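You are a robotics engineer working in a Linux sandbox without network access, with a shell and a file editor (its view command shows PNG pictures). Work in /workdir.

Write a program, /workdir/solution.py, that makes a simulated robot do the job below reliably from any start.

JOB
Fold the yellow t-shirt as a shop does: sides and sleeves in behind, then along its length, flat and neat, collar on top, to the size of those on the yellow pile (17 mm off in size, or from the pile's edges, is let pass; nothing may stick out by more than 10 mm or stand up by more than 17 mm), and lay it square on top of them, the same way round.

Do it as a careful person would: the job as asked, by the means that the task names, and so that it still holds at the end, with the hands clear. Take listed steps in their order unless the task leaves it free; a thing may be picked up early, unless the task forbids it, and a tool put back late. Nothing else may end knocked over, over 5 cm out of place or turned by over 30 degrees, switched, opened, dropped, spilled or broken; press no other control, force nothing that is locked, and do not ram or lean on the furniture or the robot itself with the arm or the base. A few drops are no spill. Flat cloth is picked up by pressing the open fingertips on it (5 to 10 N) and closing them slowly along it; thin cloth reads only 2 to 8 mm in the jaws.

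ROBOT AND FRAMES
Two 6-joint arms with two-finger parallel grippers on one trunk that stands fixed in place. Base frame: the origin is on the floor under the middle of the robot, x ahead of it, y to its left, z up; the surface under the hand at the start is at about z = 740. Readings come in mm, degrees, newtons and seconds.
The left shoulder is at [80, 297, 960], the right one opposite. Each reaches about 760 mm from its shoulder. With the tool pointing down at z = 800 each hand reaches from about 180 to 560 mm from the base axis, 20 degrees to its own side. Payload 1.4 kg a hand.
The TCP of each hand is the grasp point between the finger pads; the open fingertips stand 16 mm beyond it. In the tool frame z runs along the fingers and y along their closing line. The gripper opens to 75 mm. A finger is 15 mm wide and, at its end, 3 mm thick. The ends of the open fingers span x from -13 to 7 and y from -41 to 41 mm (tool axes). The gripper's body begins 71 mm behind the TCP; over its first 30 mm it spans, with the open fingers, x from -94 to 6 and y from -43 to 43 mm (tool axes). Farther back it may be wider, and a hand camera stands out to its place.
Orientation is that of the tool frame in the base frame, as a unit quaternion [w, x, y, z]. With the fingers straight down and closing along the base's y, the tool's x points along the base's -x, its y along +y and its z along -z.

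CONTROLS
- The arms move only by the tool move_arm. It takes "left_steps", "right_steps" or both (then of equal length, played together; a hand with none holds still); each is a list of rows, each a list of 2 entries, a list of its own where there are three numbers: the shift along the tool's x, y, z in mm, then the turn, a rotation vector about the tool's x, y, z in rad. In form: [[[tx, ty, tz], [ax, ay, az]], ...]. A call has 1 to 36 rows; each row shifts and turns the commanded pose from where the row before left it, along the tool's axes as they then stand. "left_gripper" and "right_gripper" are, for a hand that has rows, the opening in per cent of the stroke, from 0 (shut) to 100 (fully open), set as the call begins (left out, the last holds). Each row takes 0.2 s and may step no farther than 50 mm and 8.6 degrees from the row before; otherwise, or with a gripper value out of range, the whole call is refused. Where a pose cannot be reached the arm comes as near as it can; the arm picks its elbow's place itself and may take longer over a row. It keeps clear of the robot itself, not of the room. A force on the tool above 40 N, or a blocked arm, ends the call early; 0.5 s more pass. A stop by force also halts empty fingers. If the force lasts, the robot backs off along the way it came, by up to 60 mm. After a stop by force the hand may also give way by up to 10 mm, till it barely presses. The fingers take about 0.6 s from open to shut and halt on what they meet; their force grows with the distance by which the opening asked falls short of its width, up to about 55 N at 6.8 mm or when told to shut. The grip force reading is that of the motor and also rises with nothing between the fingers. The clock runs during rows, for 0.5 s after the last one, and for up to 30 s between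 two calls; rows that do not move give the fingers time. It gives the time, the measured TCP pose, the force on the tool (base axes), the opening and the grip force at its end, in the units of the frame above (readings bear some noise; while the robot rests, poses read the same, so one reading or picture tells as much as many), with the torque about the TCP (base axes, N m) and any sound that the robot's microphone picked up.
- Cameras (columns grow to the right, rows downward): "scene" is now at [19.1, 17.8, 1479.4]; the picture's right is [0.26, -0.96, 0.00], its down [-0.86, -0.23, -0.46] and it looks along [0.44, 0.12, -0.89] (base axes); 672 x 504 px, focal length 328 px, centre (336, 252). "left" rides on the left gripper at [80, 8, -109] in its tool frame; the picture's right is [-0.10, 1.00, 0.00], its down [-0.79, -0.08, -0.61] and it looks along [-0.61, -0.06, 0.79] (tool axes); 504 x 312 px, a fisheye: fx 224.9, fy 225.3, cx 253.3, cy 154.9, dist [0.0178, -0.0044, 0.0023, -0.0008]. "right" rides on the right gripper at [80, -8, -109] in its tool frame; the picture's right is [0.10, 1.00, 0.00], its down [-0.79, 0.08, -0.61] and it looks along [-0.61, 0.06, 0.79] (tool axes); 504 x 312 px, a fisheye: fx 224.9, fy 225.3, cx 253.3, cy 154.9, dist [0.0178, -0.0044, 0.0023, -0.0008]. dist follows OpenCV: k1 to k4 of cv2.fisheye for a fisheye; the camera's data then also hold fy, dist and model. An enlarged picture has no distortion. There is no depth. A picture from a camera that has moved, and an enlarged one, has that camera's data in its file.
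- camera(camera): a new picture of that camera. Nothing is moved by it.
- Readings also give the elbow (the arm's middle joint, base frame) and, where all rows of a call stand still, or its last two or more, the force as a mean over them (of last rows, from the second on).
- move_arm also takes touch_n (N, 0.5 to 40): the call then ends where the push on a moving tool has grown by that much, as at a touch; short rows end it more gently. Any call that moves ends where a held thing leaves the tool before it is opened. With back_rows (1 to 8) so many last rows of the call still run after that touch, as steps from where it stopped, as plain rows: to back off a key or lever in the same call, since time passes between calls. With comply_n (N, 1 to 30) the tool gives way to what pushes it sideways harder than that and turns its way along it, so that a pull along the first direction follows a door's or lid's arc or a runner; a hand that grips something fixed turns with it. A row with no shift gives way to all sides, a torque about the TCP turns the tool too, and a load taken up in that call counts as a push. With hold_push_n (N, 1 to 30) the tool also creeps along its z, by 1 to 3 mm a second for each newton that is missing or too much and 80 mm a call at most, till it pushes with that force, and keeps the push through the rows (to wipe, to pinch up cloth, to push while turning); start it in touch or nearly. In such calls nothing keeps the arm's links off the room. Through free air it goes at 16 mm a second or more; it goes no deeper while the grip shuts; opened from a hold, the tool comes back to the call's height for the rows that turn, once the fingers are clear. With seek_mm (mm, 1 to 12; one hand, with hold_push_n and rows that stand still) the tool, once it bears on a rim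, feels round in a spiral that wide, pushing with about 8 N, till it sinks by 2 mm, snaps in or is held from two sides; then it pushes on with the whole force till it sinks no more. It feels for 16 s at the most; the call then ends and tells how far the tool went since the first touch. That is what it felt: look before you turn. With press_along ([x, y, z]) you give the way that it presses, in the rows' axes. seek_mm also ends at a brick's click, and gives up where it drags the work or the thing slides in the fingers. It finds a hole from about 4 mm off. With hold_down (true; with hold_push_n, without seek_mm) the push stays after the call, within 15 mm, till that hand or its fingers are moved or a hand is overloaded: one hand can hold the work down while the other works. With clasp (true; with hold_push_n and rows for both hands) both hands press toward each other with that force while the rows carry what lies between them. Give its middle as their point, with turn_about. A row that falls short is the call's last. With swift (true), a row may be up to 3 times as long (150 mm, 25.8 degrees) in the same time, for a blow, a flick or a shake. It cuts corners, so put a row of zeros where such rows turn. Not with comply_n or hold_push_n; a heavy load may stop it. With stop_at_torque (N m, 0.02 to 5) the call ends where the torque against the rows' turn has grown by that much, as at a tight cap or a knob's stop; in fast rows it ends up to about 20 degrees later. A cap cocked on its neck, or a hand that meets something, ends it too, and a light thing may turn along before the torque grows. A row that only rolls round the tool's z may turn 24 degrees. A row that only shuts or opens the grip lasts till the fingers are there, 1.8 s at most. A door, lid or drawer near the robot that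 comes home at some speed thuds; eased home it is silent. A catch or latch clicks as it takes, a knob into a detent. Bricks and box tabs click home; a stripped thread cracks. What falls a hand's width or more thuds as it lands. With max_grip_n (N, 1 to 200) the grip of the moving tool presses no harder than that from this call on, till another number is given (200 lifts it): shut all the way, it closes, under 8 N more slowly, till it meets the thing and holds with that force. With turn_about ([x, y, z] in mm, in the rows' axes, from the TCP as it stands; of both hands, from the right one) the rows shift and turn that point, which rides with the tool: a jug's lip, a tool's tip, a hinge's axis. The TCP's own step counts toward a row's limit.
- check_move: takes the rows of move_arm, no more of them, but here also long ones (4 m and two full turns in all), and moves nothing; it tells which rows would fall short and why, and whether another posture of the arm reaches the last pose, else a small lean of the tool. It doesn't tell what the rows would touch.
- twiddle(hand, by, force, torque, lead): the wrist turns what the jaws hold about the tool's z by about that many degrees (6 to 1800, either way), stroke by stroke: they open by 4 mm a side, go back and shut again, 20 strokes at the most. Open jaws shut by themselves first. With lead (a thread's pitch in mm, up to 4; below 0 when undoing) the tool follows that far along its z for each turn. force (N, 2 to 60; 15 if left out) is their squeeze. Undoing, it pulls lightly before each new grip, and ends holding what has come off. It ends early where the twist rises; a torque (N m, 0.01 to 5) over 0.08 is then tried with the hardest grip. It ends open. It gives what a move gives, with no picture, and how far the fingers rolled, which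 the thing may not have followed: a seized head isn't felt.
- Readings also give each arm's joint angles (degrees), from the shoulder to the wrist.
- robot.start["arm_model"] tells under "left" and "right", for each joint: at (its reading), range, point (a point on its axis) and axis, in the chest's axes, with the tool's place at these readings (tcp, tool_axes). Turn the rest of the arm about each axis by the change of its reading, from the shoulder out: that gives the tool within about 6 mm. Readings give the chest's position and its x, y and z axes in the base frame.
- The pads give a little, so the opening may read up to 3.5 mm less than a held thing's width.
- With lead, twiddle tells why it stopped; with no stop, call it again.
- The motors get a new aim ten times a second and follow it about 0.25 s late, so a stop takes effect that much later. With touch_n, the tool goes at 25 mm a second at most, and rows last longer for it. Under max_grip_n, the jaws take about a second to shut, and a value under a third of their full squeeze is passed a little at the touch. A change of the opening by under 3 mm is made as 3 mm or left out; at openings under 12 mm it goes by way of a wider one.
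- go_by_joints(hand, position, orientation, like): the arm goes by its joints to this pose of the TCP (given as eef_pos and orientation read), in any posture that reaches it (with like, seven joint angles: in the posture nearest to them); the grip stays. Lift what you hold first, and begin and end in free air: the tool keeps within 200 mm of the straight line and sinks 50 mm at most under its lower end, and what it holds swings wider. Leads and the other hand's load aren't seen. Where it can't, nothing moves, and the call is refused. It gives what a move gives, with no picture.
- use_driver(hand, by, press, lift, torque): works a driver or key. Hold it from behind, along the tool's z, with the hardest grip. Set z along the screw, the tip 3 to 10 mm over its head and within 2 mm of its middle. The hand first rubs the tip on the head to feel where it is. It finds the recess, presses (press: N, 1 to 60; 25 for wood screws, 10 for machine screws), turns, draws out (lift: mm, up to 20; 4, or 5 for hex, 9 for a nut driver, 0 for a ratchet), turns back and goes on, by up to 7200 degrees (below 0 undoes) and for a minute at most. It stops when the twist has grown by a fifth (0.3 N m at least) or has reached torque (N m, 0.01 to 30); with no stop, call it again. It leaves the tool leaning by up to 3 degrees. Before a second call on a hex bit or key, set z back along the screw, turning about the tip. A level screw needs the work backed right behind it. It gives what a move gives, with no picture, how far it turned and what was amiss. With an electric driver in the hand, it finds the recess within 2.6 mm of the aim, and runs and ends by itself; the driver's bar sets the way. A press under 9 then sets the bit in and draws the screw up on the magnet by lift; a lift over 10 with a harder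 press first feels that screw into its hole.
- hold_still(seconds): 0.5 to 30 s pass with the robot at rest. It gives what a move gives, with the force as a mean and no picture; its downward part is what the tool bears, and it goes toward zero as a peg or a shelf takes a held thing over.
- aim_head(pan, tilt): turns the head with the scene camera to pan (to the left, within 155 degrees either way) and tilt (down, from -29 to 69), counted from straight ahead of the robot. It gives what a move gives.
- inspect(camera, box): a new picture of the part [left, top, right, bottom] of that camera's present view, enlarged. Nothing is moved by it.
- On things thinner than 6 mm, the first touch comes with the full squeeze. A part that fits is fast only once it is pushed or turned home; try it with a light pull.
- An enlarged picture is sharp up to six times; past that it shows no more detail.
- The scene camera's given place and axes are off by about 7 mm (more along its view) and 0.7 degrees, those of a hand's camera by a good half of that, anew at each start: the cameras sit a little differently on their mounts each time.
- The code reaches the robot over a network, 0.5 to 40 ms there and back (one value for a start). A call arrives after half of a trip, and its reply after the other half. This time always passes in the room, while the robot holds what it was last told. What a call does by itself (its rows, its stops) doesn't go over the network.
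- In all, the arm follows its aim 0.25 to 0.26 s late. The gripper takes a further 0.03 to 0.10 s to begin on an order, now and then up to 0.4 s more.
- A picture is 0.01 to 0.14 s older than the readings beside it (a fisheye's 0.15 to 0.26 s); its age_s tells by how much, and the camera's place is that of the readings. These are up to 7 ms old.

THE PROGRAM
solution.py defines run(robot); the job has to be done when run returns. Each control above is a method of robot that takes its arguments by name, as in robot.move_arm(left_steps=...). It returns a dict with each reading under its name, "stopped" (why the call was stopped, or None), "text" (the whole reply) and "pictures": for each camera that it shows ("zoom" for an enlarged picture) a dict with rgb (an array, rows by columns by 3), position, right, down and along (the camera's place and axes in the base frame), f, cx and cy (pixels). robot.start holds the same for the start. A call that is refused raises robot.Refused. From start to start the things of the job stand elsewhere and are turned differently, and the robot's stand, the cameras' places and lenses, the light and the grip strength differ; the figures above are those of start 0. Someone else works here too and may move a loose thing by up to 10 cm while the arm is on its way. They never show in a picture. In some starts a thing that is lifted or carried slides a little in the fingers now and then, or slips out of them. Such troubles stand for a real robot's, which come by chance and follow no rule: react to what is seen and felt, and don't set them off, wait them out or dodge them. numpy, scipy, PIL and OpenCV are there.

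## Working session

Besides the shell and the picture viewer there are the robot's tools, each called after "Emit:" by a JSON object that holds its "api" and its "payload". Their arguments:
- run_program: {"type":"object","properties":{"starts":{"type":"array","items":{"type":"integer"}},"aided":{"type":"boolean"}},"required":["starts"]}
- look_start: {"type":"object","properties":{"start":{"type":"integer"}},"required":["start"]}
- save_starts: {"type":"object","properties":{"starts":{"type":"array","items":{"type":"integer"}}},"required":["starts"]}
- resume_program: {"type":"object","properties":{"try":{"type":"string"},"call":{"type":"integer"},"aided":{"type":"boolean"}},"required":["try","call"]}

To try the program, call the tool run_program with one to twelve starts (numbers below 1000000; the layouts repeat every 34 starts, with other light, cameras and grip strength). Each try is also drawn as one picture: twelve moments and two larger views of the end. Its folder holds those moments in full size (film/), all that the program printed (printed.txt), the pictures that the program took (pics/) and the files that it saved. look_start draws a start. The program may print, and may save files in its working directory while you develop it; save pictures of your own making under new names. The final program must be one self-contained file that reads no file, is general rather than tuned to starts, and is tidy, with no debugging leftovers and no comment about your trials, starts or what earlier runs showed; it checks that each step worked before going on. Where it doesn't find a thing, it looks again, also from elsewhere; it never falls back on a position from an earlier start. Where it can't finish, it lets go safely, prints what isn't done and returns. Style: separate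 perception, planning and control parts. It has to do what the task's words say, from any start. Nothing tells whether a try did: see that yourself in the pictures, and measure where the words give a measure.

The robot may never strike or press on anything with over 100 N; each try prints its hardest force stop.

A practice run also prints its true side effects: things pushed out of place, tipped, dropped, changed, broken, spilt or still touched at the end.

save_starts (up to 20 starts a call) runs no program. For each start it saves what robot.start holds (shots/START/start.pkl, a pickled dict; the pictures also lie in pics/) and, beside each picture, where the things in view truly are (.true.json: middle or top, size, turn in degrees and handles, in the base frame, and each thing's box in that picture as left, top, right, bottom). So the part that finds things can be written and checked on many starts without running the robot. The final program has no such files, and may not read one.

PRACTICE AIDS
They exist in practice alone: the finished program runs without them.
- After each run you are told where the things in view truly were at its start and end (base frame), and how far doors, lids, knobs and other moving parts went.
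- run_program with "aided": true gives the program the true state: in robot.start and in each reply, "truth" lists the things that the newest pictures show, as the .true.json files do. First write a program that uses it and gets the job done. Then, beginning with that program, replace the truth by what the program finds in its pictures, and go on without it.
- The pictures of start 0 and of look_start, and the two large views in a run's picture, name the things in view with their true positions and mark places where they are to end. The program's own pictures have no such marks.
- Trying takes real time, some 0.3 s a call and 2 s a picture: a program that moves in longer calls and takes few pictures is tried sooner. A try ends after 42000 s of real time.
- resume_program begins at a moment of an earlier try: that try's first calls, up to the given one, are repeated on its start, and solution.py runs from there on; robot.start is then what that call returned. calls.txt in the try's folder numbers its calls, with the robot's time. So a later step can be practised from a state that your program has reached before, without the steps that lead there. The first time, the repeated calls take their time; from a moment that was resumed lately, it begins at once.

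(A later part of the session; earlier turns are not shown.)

```bash
cd /workdir; ls runs | tail -40; ls dev
```

```text
022_start372
022_start376
022_start39
022_start76
023_start122
023_start14
023_start146
023_start189
023_start227
023_start256
023_start288
023_start313
023_start357
023_start374
023_start40
023_start73
024_start10
024_start109
024_start136
024_start184
024_start220
024_start264
024_start302
024_start317
024_start364
024_start405
024_start54
024_start73
025_start126
025_start166
025_start202
025_start206
025_start257
025_start272
025_start311
025_start354
025_start390
025_start425
025_start44
025_start88
base.py
coll.pkl
ctl.py
ctl0.py
ctl1.py
dbg.py
fake.py
fit1.py
fit2.py
fit3.py
fit4.py
fit5.py
fit6.py
fit7.py
fit8.py
fit9.py
head.py
job0.py
job1.py
job10.py
job2.py
job3.py
job4.py
job5.py
job6.py
job7.py
job8.py
job9.py
kin.py
kin0.py
kin1.py
kin2.py
mk.sh
p10.py
p11.py
p12.py
p13.py
p14.py
p15.py
p16.py
p17.py
p18.py
p2.py
p3.py
p4.py
p5.py
p6.py
p7.py
p8.py
p9.py
p9a.py
per.py
per2.py
per3.py
pk.py
probe1.py
reach.py
stereo.py
t1.py
t10.py
t11.py
t12.py
t13.py
t14.py
t15.py
t16.py
t17.py
t18.py
t19.py
t2.py
t20.py
t21.py
t22.py
t23.py
t24.py
t25.py
t26.py
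t27.py
t28.py
t3.py
t30.py
t31.py
t32.py
t33.py
t34.py
t35.py
t36.py
t37.py
t38.py
t39.py
t4.py
t5.py
t6.py
t7.py
t8.py
t9.py
tops.py
viz.py
zs.py
```

```bash
cd /workdir; grep -h -A14 "corners {" runs/024_start*/log.txt | grep -E "corners \{|hem guess" | cut -c1-260; echo; for s in runs/024_start*; do echo $s; grep -B12 "corners {" $s/log.txt | grep -E "landed|MISSED" | cut -c1-220; done; grep -n "fold_length" -A12 dev/job9.py | head -40; grep -n "corners" dev/p17.py
```

```text
  corners {'left': (419.5, -79.5), 'right': (422.0, 82.0)} got {'left': array([393.3, -69.1]), 'right': array([396.5,  82.3])}
  hem guess [484.2  58.8] -157.6 found [5.4 5. ] -1.4 share 0.64 hands [280.4   2. ]
  corners {'left': (401.0, -73.0), 'right': (413.0, 89.0)} got {'left': array([379.4, -74.2]), 'right': array([391.5,  88.8])}
  hem guess [464.7  68.8] -154.1 found [ 5.8 -7. ] 2.8 share 0.77 hands [266.2  -5.8]
  corners {'left': (410.0, -74.0), 'right': (407.0, 74.0)} got {'left': array([387.9, -68.2]), 'right': array([381.1,  75. ])}
  hem guess [471.   58.7] -156.6 found [-5.7 10.3] 2.6 share 0.78 hands [278.5 -22.8]
  corners {'left': (402.5, -72.5), 'right': (412.0, 74.5)} got {'left': array([379.8, -71.7]), 'right': array([388.2,  81. ])}
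  hem guess [469.8  58.3] -156.6 found [ 0.6 15.4] 3.5 share 0.71 hands [270.2 -32.1]
  corners {'left': (408.0, -88.5), 'right': (427.0, 74.0)} got {'left': array([386.2, -89.5]), 'right': array([402.9,  76.3])}
  hem guess [481.1  58. ] -157.5 found [-6.8  2.8] -0.8 share 0.72 hands [289.3   1.3]
  corners {'left': (428.0, -80.0), 'right': (434.0, 78.0)} got {'left': array([409. , -76.8]), 'right': array([408.2,  79.7])}
  hem guess [496.9  54.7] -159.3 found [-0.5 29.8] -0.2 share 0.81 hands [296.6 -28.9]
  corners {'left': (425.0, -77.0), 'right': (423.0, 75.0)} got {'left': array([404.4, -69.2]), 'right': array([397.7,  77.8])}
  hem guess [489.9  53.2] -159.1 found [-3.2 12.8] 0.2 share 0.78 hands [292.2 -13.8]
  corners {'left': (389.0, -93.5), 'right': (418.0, 113.0)} got {'left': array([369. , -96.5]), 'right': array([395.4, 119. ])}
  hem guess [455.5  79.1] -151.3 found [0.4 2.1] -4.7 share 0.61 hands [267.4  19.8]
  corners {'left': (418.0, -77.0), 'right': (413.0, 76.0)} got {'left': array([395.3, -72.5]), 'right': array([389.4,  79.4])}
  hem guess [479.3  57. ] -157.6 found [ 1.2 24.8] -0.3 share 0.78 hands [279.4 -23.5]
  corners {'left': (395.0, -108.0), 'right': (422.0, 111.0)} got {'left': array([ 376.4, -109.8]), 'right': array([392.1, 117.8])}
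  hem guess [466.7  68.1] -154.4 found [-4.4  8.7] -1.9 share 0.88 hands [278.1   0.6]
  corners {'left': (419.0, -74.0), 'right': (424.0, 74.0)} got {'left': array([400.6, -79.3]), 'right': array([397.8,  75.8])}
  hem guess [484.4  60.3] -157.4 found [-2.8  4.1] 2.1 share 0.82 hands [288.9 -14.8]
  corners {'left': (392.0, -84.0), 'right': (403.0, 83.0)} got {'left': array([372.7, -79.1]), 'right': array([376.4,  85. ])}
  hem guess [458.3  60.1] -155.2 found [-6.7 16. ] -1.6 share 0.66 hands [269.6  -8.4]

runs/024_start10
  landed {'left': (array([15.5, -2.1,  1.8]), 0.0, np.float64(9.7)), 'right': (array([ 8.7,  7.5, -0.5]), 4.4, np.float64(10.0))}
  MISSED ['left']
  landed {'left': (array([16. ,  0.4,  0.3]), 3.7, np.float64(12.4))}
runs/024_start109
  landed {'left': (array([-16.2,  -8.4,   2.1]), 0.0, np.float64(8.8)), 'right': (array([ 5.1,  5.6, -1.5]), 4.3, np.float64(9.8))}
  MISSED ['left']
  landed {'left': (array([-14.8,  -6.2,   0.9]), 0.0, np.float64(11.8))}
  MISSED ['left']
  landed {'left': (array([4.6, 6.2, 1. ]), 1.7, np.float64(13.2))}
runs/024_start136
  landed {'left': (array([ 9.8,  1.7, -1.2]), 1.9, np.float64(10.5)), 'right': (array([ 9.1,  7.7, -0. ]), 4.4, np.float64(10.3))}
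runs/024_start184
  landed {'left': (array([-13. ,  -6.2,   0.1]), 0.0, np.float64(12.5)), 'right': (array([10.9,  3.2, -2.8]), 3.3, np.float64(10.8))}
  MISSED ['left']
  landed {'left': (array([6.6, 5.7, 0.8]), 1.9, np.float64(13.0))}
runs/024_start220
  landed {'left': (array([ 5.8,  2.1, -0.5]), 0.0, np.float64(12.0)), 'right': (array([ 9.1,  6.1, -0.3]), 4.0, np.float64(10.2))}
  MISSED ['left']
  landed {'left': (array([ 4.8,  6.2, -1.5]), 2.8, np.float64(12.7))}
runs/024_start264
  landed {'left': (array([5.9, 1. , 2.3]), 2.5, np.float64(10.8)), 'right': (array([10. ,  6.6, -3.9]), 4.3, np.float64(11.1))}
runs/024_start302
  landed {'left': (array([10.1, -1.5, -3.4]), 2.9, np.float64(10.4)), 'right': (array([10.3,  5.4, -3.6]), 3.6, np.float64(10.4))}
runs/024_start317
  landed {'left': (array([2.2, 6.3, 1.2]), 3.4, np.float64(10.8)), 'right': (array([10.4,  1.6, -4.2]), 3.6, np.float64(10.0))}
runs/024_start364
  landed {'left': (array([ 9.4,  2.6, -0.6]), 2.4, np.float64(12.9)), 'right': (array([ 9.4,  4. , -7.1]), 4.0, np.float64(9.5))}
runs/024_start405
  landed {'left': (array([4.8, 3.7, 1.9]), 0.0, np.float64(13.5)), 'right': (array([14.6,  1.3, -1.3]), 2.6, np.float64(11.2))}
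  MISSED ['left']
  landed {'left': (array([2.5, 4.3, 2.7]), 3.1, np.float64(1.7))}
runs/024_start54
  landed {'left': (array([-0.7,  6.9, -0.4]), 1.7, np.float64(11.9)), 'right': (array([ 9.7,  7.6, -2.1]), 4.0, np.float64(12.1))}
runs/024_start73
  landed {'left': (array([ 7.2,  0.3, -1.2]), 3.5, np.float64(9.9)), 'right': (array([10.3,  7.5, -2.3]), 3.8, np.float64(11.2))}
176:    def fold_length(self, S, end, corners, mask, field, high, length, inside=40, tilt=3, target=(220, -50)):
177-        m = self.m; opening = inside + 12
178-        ring = S.local(self.view.contour(mask)); model = np.c_[ring, outward_normals(ring, 5)][ring[:, 0] < 105][::2]
179-        lean = {"left": 35, "right": 23}
180-        g = {h: Goal(above(S.at(corners[h][0] - inside + opening / 2, corners[h][1]), 3), wrap(S.angle + 90 * SIDE[h]), lean[h], tilt * SIDE[h], slack=0.02, floor=TABLE_Z + 36 * (h == "right")) for h in HANDS}
181-        deeper = {h: np.r_[-S.u * 5 + S.v * SIDE[h] * 4, 0] for h in HANDS}
182-        self.pinch(g, field, opening, 746, deeper=deeper, show=HANDS)
183-        note(f"  corners {corners} got { {h: S.local(m.arms[h].tip[:2]) for h in g} }")
184-        spot = {h: corners[h][0] - inside for h in g}; held = np.mean(list(spot.values()))
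185-        def pair(F, u, z, spread=4, slack=0.3, lean=0):
186-            return {h: replace(g[h], tip=above(F.at(u + spot[h] - held, corners[h][1] - SIDE[h] * spread), z), slack=slack, tilt=lean * SIDE[h], heading=g[h].heading + F.angle - S.angle) for h in HANDS}
187-        lifted = S.at(held + 34, 0); route = [pair(S, held + 24, 30, 1, lean=tilt), pair(S, held + 34, 150, lean=tilt)]
188-        for share in (0.33, 0.67, 1):
36:    corners = {}
38:        v = np.median(edges[name][1][-35:-5]) + 17 * SIDE[h]; corners[h] = (float(np.interp(v, *edges["end"])), float(v))
39:    K = J.fold_length(S, end, corners, mask, field, high3, 238)
```

```bash
cd /workdir/dev; python3 tops.py 025 3,5 150 && echo ok; cat tops.py; cat t39.py
```

```text
ok
import sys,glob,os,numpy as np,cv2
from viz import sheet
from PIL import Image
# tops.py RUN names(comma) width [starts]
runs=sorted(glob.glob(f'/workdir/runs/{sys.argv[1]}_start*'),key=lambda p:int(p.split('start')[-1].split('_')[0]))
if len(sys.argv)>4: runs=[r for r in runs if r.split('start')[-1] in sys.argv[4].split(',')]
names=sys.argv[2].split(','); w=int(sys.argv[3]); ims=[]
runs=[r for r in runs if any(os.path.exists(f'{r}/top_{n}.png') for n in names)]
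for r in runs:
    for n in names:
        f=f'{r}/top_{n}.png'
        i=np.array(Image.open(f).convert('RGB')) if os.path.exists(f) else np.zeros((560,560,3),np.uint8)
        i=cv2.resize(i,(w,int(w*i.shape[0]/i.shape[1])),interpolation=cv2.INTER_AREA); cv2.putText(i,r.split('start')[-1]+':'+n,(3,14),0,.5,(255,255,255),2); cv2.putText(i,r.split('start')[-1]+':'+n,(3,14),0,.5,(0,0,0),1); ims.append(i)
cols=max(1,1700//w//len(names))*len(names)
sheet(ims,'/tmp/a.png',cols)
import sys,re,glob,numpy as np
np.set_printoptions(precision=0,suppress=True,linewidth=200)
run=sys.argv[1]
def R(a): a=np.radians(a); return np.array([[np.cos(a),-np.sin(a)],[np.sin(a),np.cos(a)]])
for d in sorted(glob.glob(f'/workdir/runs/{run}_start*'),key=lambda p:int(p.split('start')[-1].split('_')[0])):
    L=open(d+'/log.txt').read(); print('==',d[-8:])
    slabs=re.findall(r'SLAB \[(-?\d+), (-?\d+), 77\d\] (-?[\d.]+)',L)
    q=re.search(r'PILE \[ *(\S+) +(\S+) *\] (\S+)',L); qs=np.array(q.groups(),float)
    p0=np.array(slabs[0],float) if slabs else np.array([532,-420,-20.]); pe=np.array(slabs[-1],float) if slabs else p0
    print('  pile',p0,'seen',(qs[:2]-p0[:2])@R(p0[2]),round(qs[2]-p0[2],1),'moved',pe-p0)
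    tail=L[L.index('\n5:')-400:]; tag=None;last=None
    for line in tail.split('\n'):
        m=re.match(r'\[(\w+)\]',line)
        if m: tag=m.group(1)
        m=re.match(r' +r tip=\[([^]]*)\]',line)
        if m: tip=np.array(m.group(1).split(),float)
        m=re.search(r'TRUTH top (\d+) .* corners (\[\[.*\]\])',line)
        if m:
            c=np.array(eval(m.group(2)),float); last=(m.group(1),c)
            if tag in('a','b','c','d'):
                l=(c[:,:2]-p0[:2])@R(p0[2]); o=np.argsort(np.arctan2(*(l-l.mean(0)).T[::-1])); l=l[o]
                print(f'  {tag} top {m.group(1)} tip {(tip[:2]-p0[:2])@R(p0[2])} {tip[2]:.0f}',' '.join(str(x) for x in l),c[o,2])
        m=re.match(r'([57]): at \[([^]]*)\] (\S+) shift (.*?\] \S+) .* end (\d+)',line)
        if m:
            c=last[1]; l=(c[:,:2]-np.array(m.group(2).split(),float))@R(float(m.group(3))); o=np.argsort(np.arctan2(*(l-l.mean(0)).T[::-1]))
            print(f'  {m.group(1)} top {last[0]} shift {m.group(4)} end {m.group(5)}',' '.join(str(x) for x in l[o]))
        if re.search('drag at|stage at|STOP|SHORT|TRAIL|hard',line): print('   ',line.strip()[:130])
```

View /tmp/a.png

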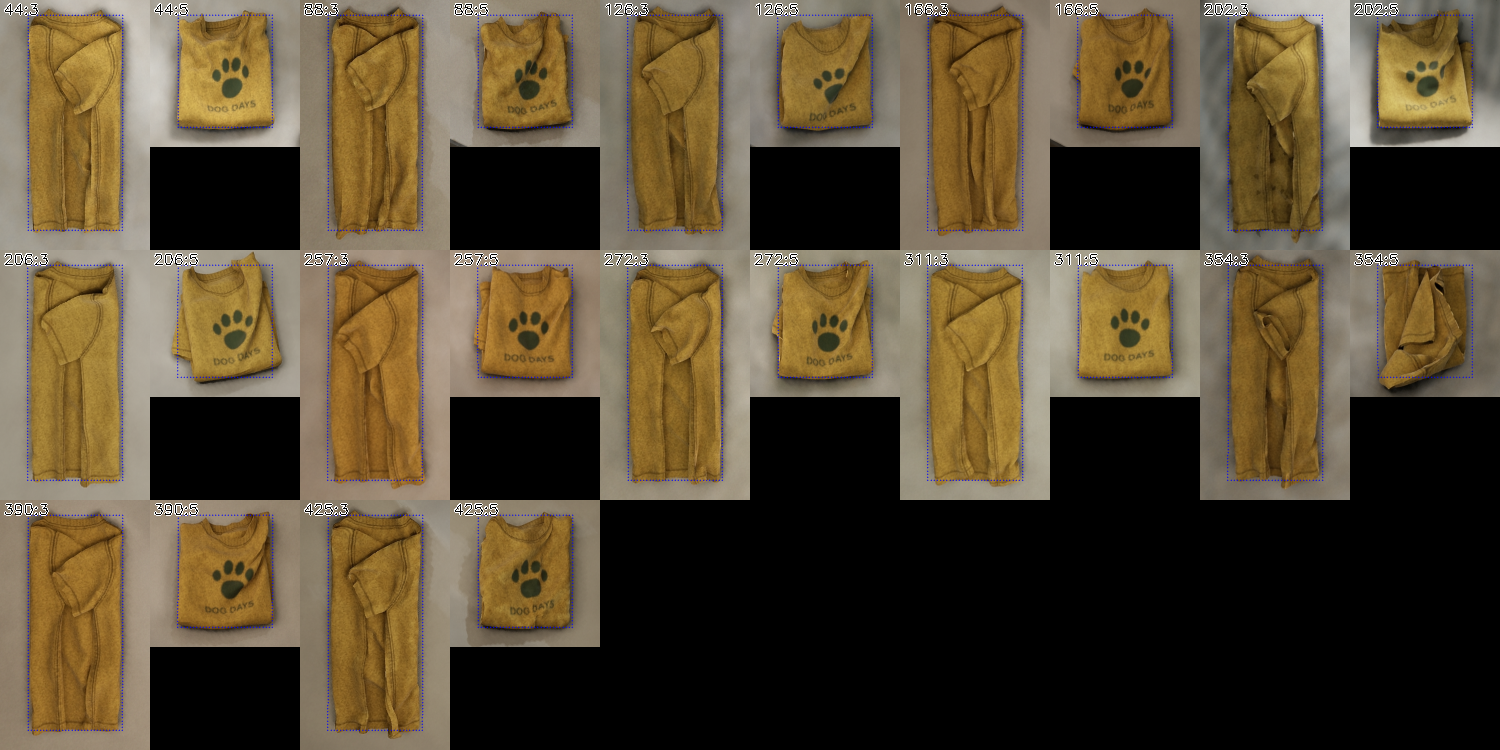

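```bash
cd /workdir/dev; python3 tops.py 024 3,5 200 && echo ok; python3 t39.py 024 2>/dev/null | grep -E "==|^  5 top" | paste - - | cut -c1-200; python3 t39.py 025 | grep -E "==|^  5 top" | paste - - | cut -c1-200
```

```text
ok
== _start10	  5 top 785 shift [18.   5.9] -1.5 end 237 [  3. -91.] [218. -84.] [193.  84.] [-4. 89.]
== _start54	  5 top 783 shift [-1. -2.] 0.9 end 224 [ 21. -96.] [219. -76.] [201.  91.] [10. 90.]
== _start73	  5 top 777 shift [10.   4.5] 1.3 end 228 [  8. -86.] [236. -85.] [221. 102.] [ 22. 105.]
== start109	  5 top 781 shift [18.   2.1] -1.2 end 239 [ 27. -96.] [250. -79.] [204.  95.] [ 5. 97.]
== start136	  5 top 778 shift [ 5.  -2.6] 3.2 end 227 [  7. -87.] [230. -80.] [199. 104.] [-1. 91.]
== start184	  5 top 796 shift [ 2.  24.8] 2.8 end 226 [  19. -116.] [ 231. -109.] [173. 106.] [ 70. 121.]
== start220	  5 top 808 shift [10.   3.5] 0.7 end 220 [  2. -99.] [188. -99.] [197.  85.] [15. 87.]
== start264	  5 top 787 shift [ 12.  -17.1] 6.3 end 227 [-10. -83.] [205. -77.] [173.  96.] [-14.  90.]
== start302	  5 top 782 shift [10.  -6.6] 3.0 end 227 [   8. -102.] [216. -92.] [204.  80.] [ 5. 84.]
== start317	  5 top 773 shift [5.6 3.6] 8.1 end 233 [ -10. -114.] [ 190. -168.] [195. 153.] [ 37. 134.]
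== start364	  5 top 784 shift [10.9 -9.1] 4.4 end 226 [  4. -92.] [212. -90.] [188.  91.] [-5. 83.]
== start405	  5 top 797 shift [-6.5 -9.1] 8.9 end 204 [ -24. -102.] [196. -98.] [174. 157.] [ 26. 128.]
== _start44	  5 top 785 shift [19.   6.7] -1.7 end 231 [  5. -98.] [223. -81.] [195.  94.] [ 8. 97.]
== _start88	  5 top 786 shift [15.9 -3.3] 2.8 end 229 [  7. -80.] [215. -53.] [186. 100.] [-5. 92.]
== start126	  5 top 790 shift [11.9 -7. ] 6.5 end 225 [ 15. -93.] [221. -79.] [198.  84.] [ 2. 82.]
== start166	  5 top 782 shift [ 18.9 -13.9] 7.9 end 234 [ -4. -83.] [210. -73.] [192.  91.] [-4. 96.]
== start202	  5 top 779 shift [25.   0.9] -0.8 end 234 [ 12. -99.] [233. -69.] [214.  83.] [ 6. 86.]
== start206	  5 top 784 shift [ 7.9 20. ] -6.2 end 245 [  33. -101.] [236. -39.] [203.  98.] [-5. 76.]
== start257	  5 top 781 shift [10.9 -2.2] 4.0 end 221 [  4. -89.] [215. -79.] [220.  64.] [14. 88.]
== start272	  5 top 780 shift [ 6.  -2.4] 2.9 end 232 [ 22. -96.] [231. -78.] [219.  79.] [17. 96.]
== start311	  5 top 777 shift [11.   2.5] 0.7 end 229 [  5. -77.] [225. -66.] [212. 102.] [  5. 112.]
== start354	  5 top 814 shift [ 18.1 -44.2] 3.7 end 233 [ 28. -67.] [216. -67.] [216.  92.] [-37.  84.]
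== start390	  5 top 782 shift [11.  -0.5] 0.6 end 230 [ 12. -95.] [223. -87.] [209.  85.] [ 8. 92.]
== start425	  5 top 790 shift [ 11.  -13.1] 7.3 end 227 [  6. -87.] [218. -89.] [221.  52.] [ 7. 87.]
```

View /tmp/a.png

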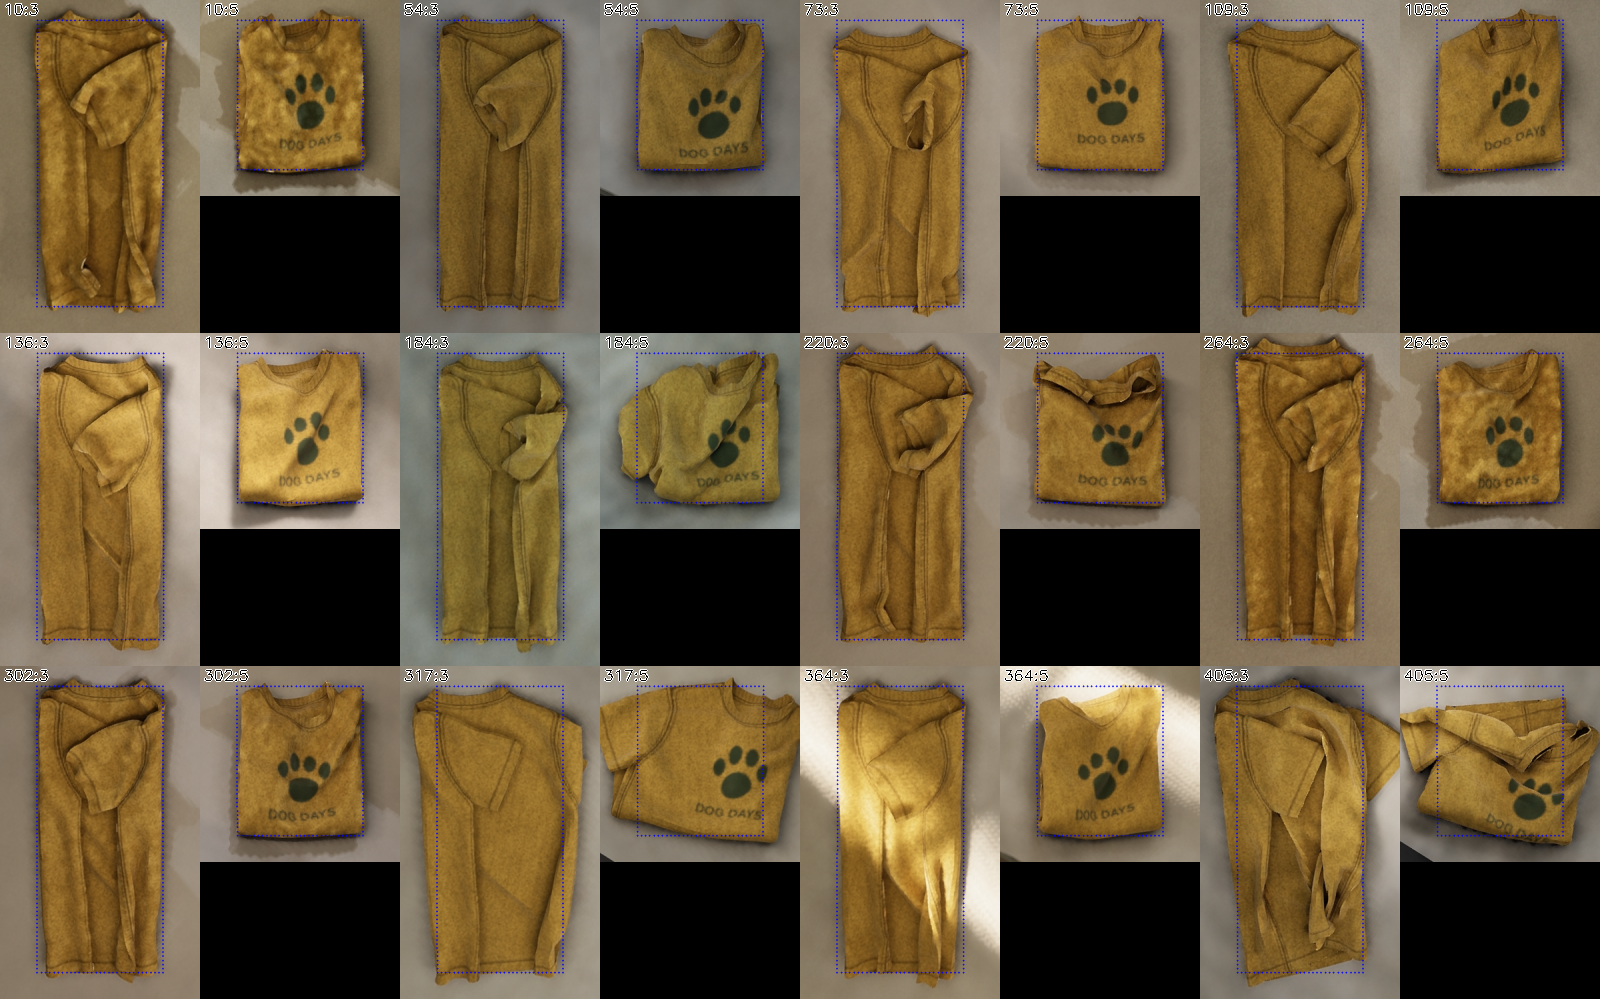

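```bash
cd /workdir/dev; cat pk.py; python3 pk.py 024 10,109,184,220,136,264,302,364,73 0,2 280 6; cp /tmp/a.png /tmp/b.png; python3 pk.py 025 44,88,126,166,202,206,257,272,311,354,390,425 0,2 280 6
```

```text
import sys,glob,json,numpy as np,cv2
from viz import sheet
from PIL import Image
# pk.py RUN starts indices(of hand close-ups) width cols
ims=[];w=int(sys.argv[4])
for s in sys.argv[2].split(','):
    fs=[f for f in sorted(glob.glob(f'/workdir/runs/{sys.argv[1]}_start{s}/pics/*zoom.png')) if json.load(open(f[:-4]+'.json'))['position'][2]<1300]
    for k in sys.argv[3].split(','):
        if int(k)>=len(fs): ims.append(np.zeros((w*3//4,w,3),np.uint8)); continue
        i=np.array(Image.open(fs[int(k)]).convert('RGB')); i=cv2.resize(i,(w,w*i.shape[0]//i.shape[1]),interpolation=cv2.INTER_AREA)
        cv2.putText(i,f'{s}:{k}',(3,14),0,.5,(255,255,255),2); cv2.putText(i,f'{s}:{k}',(3,14),0,.5,(0,0,0),1); ims.append(i)
sheet(ims,'/tmp/a.png',int(sys.argv[5]))
```

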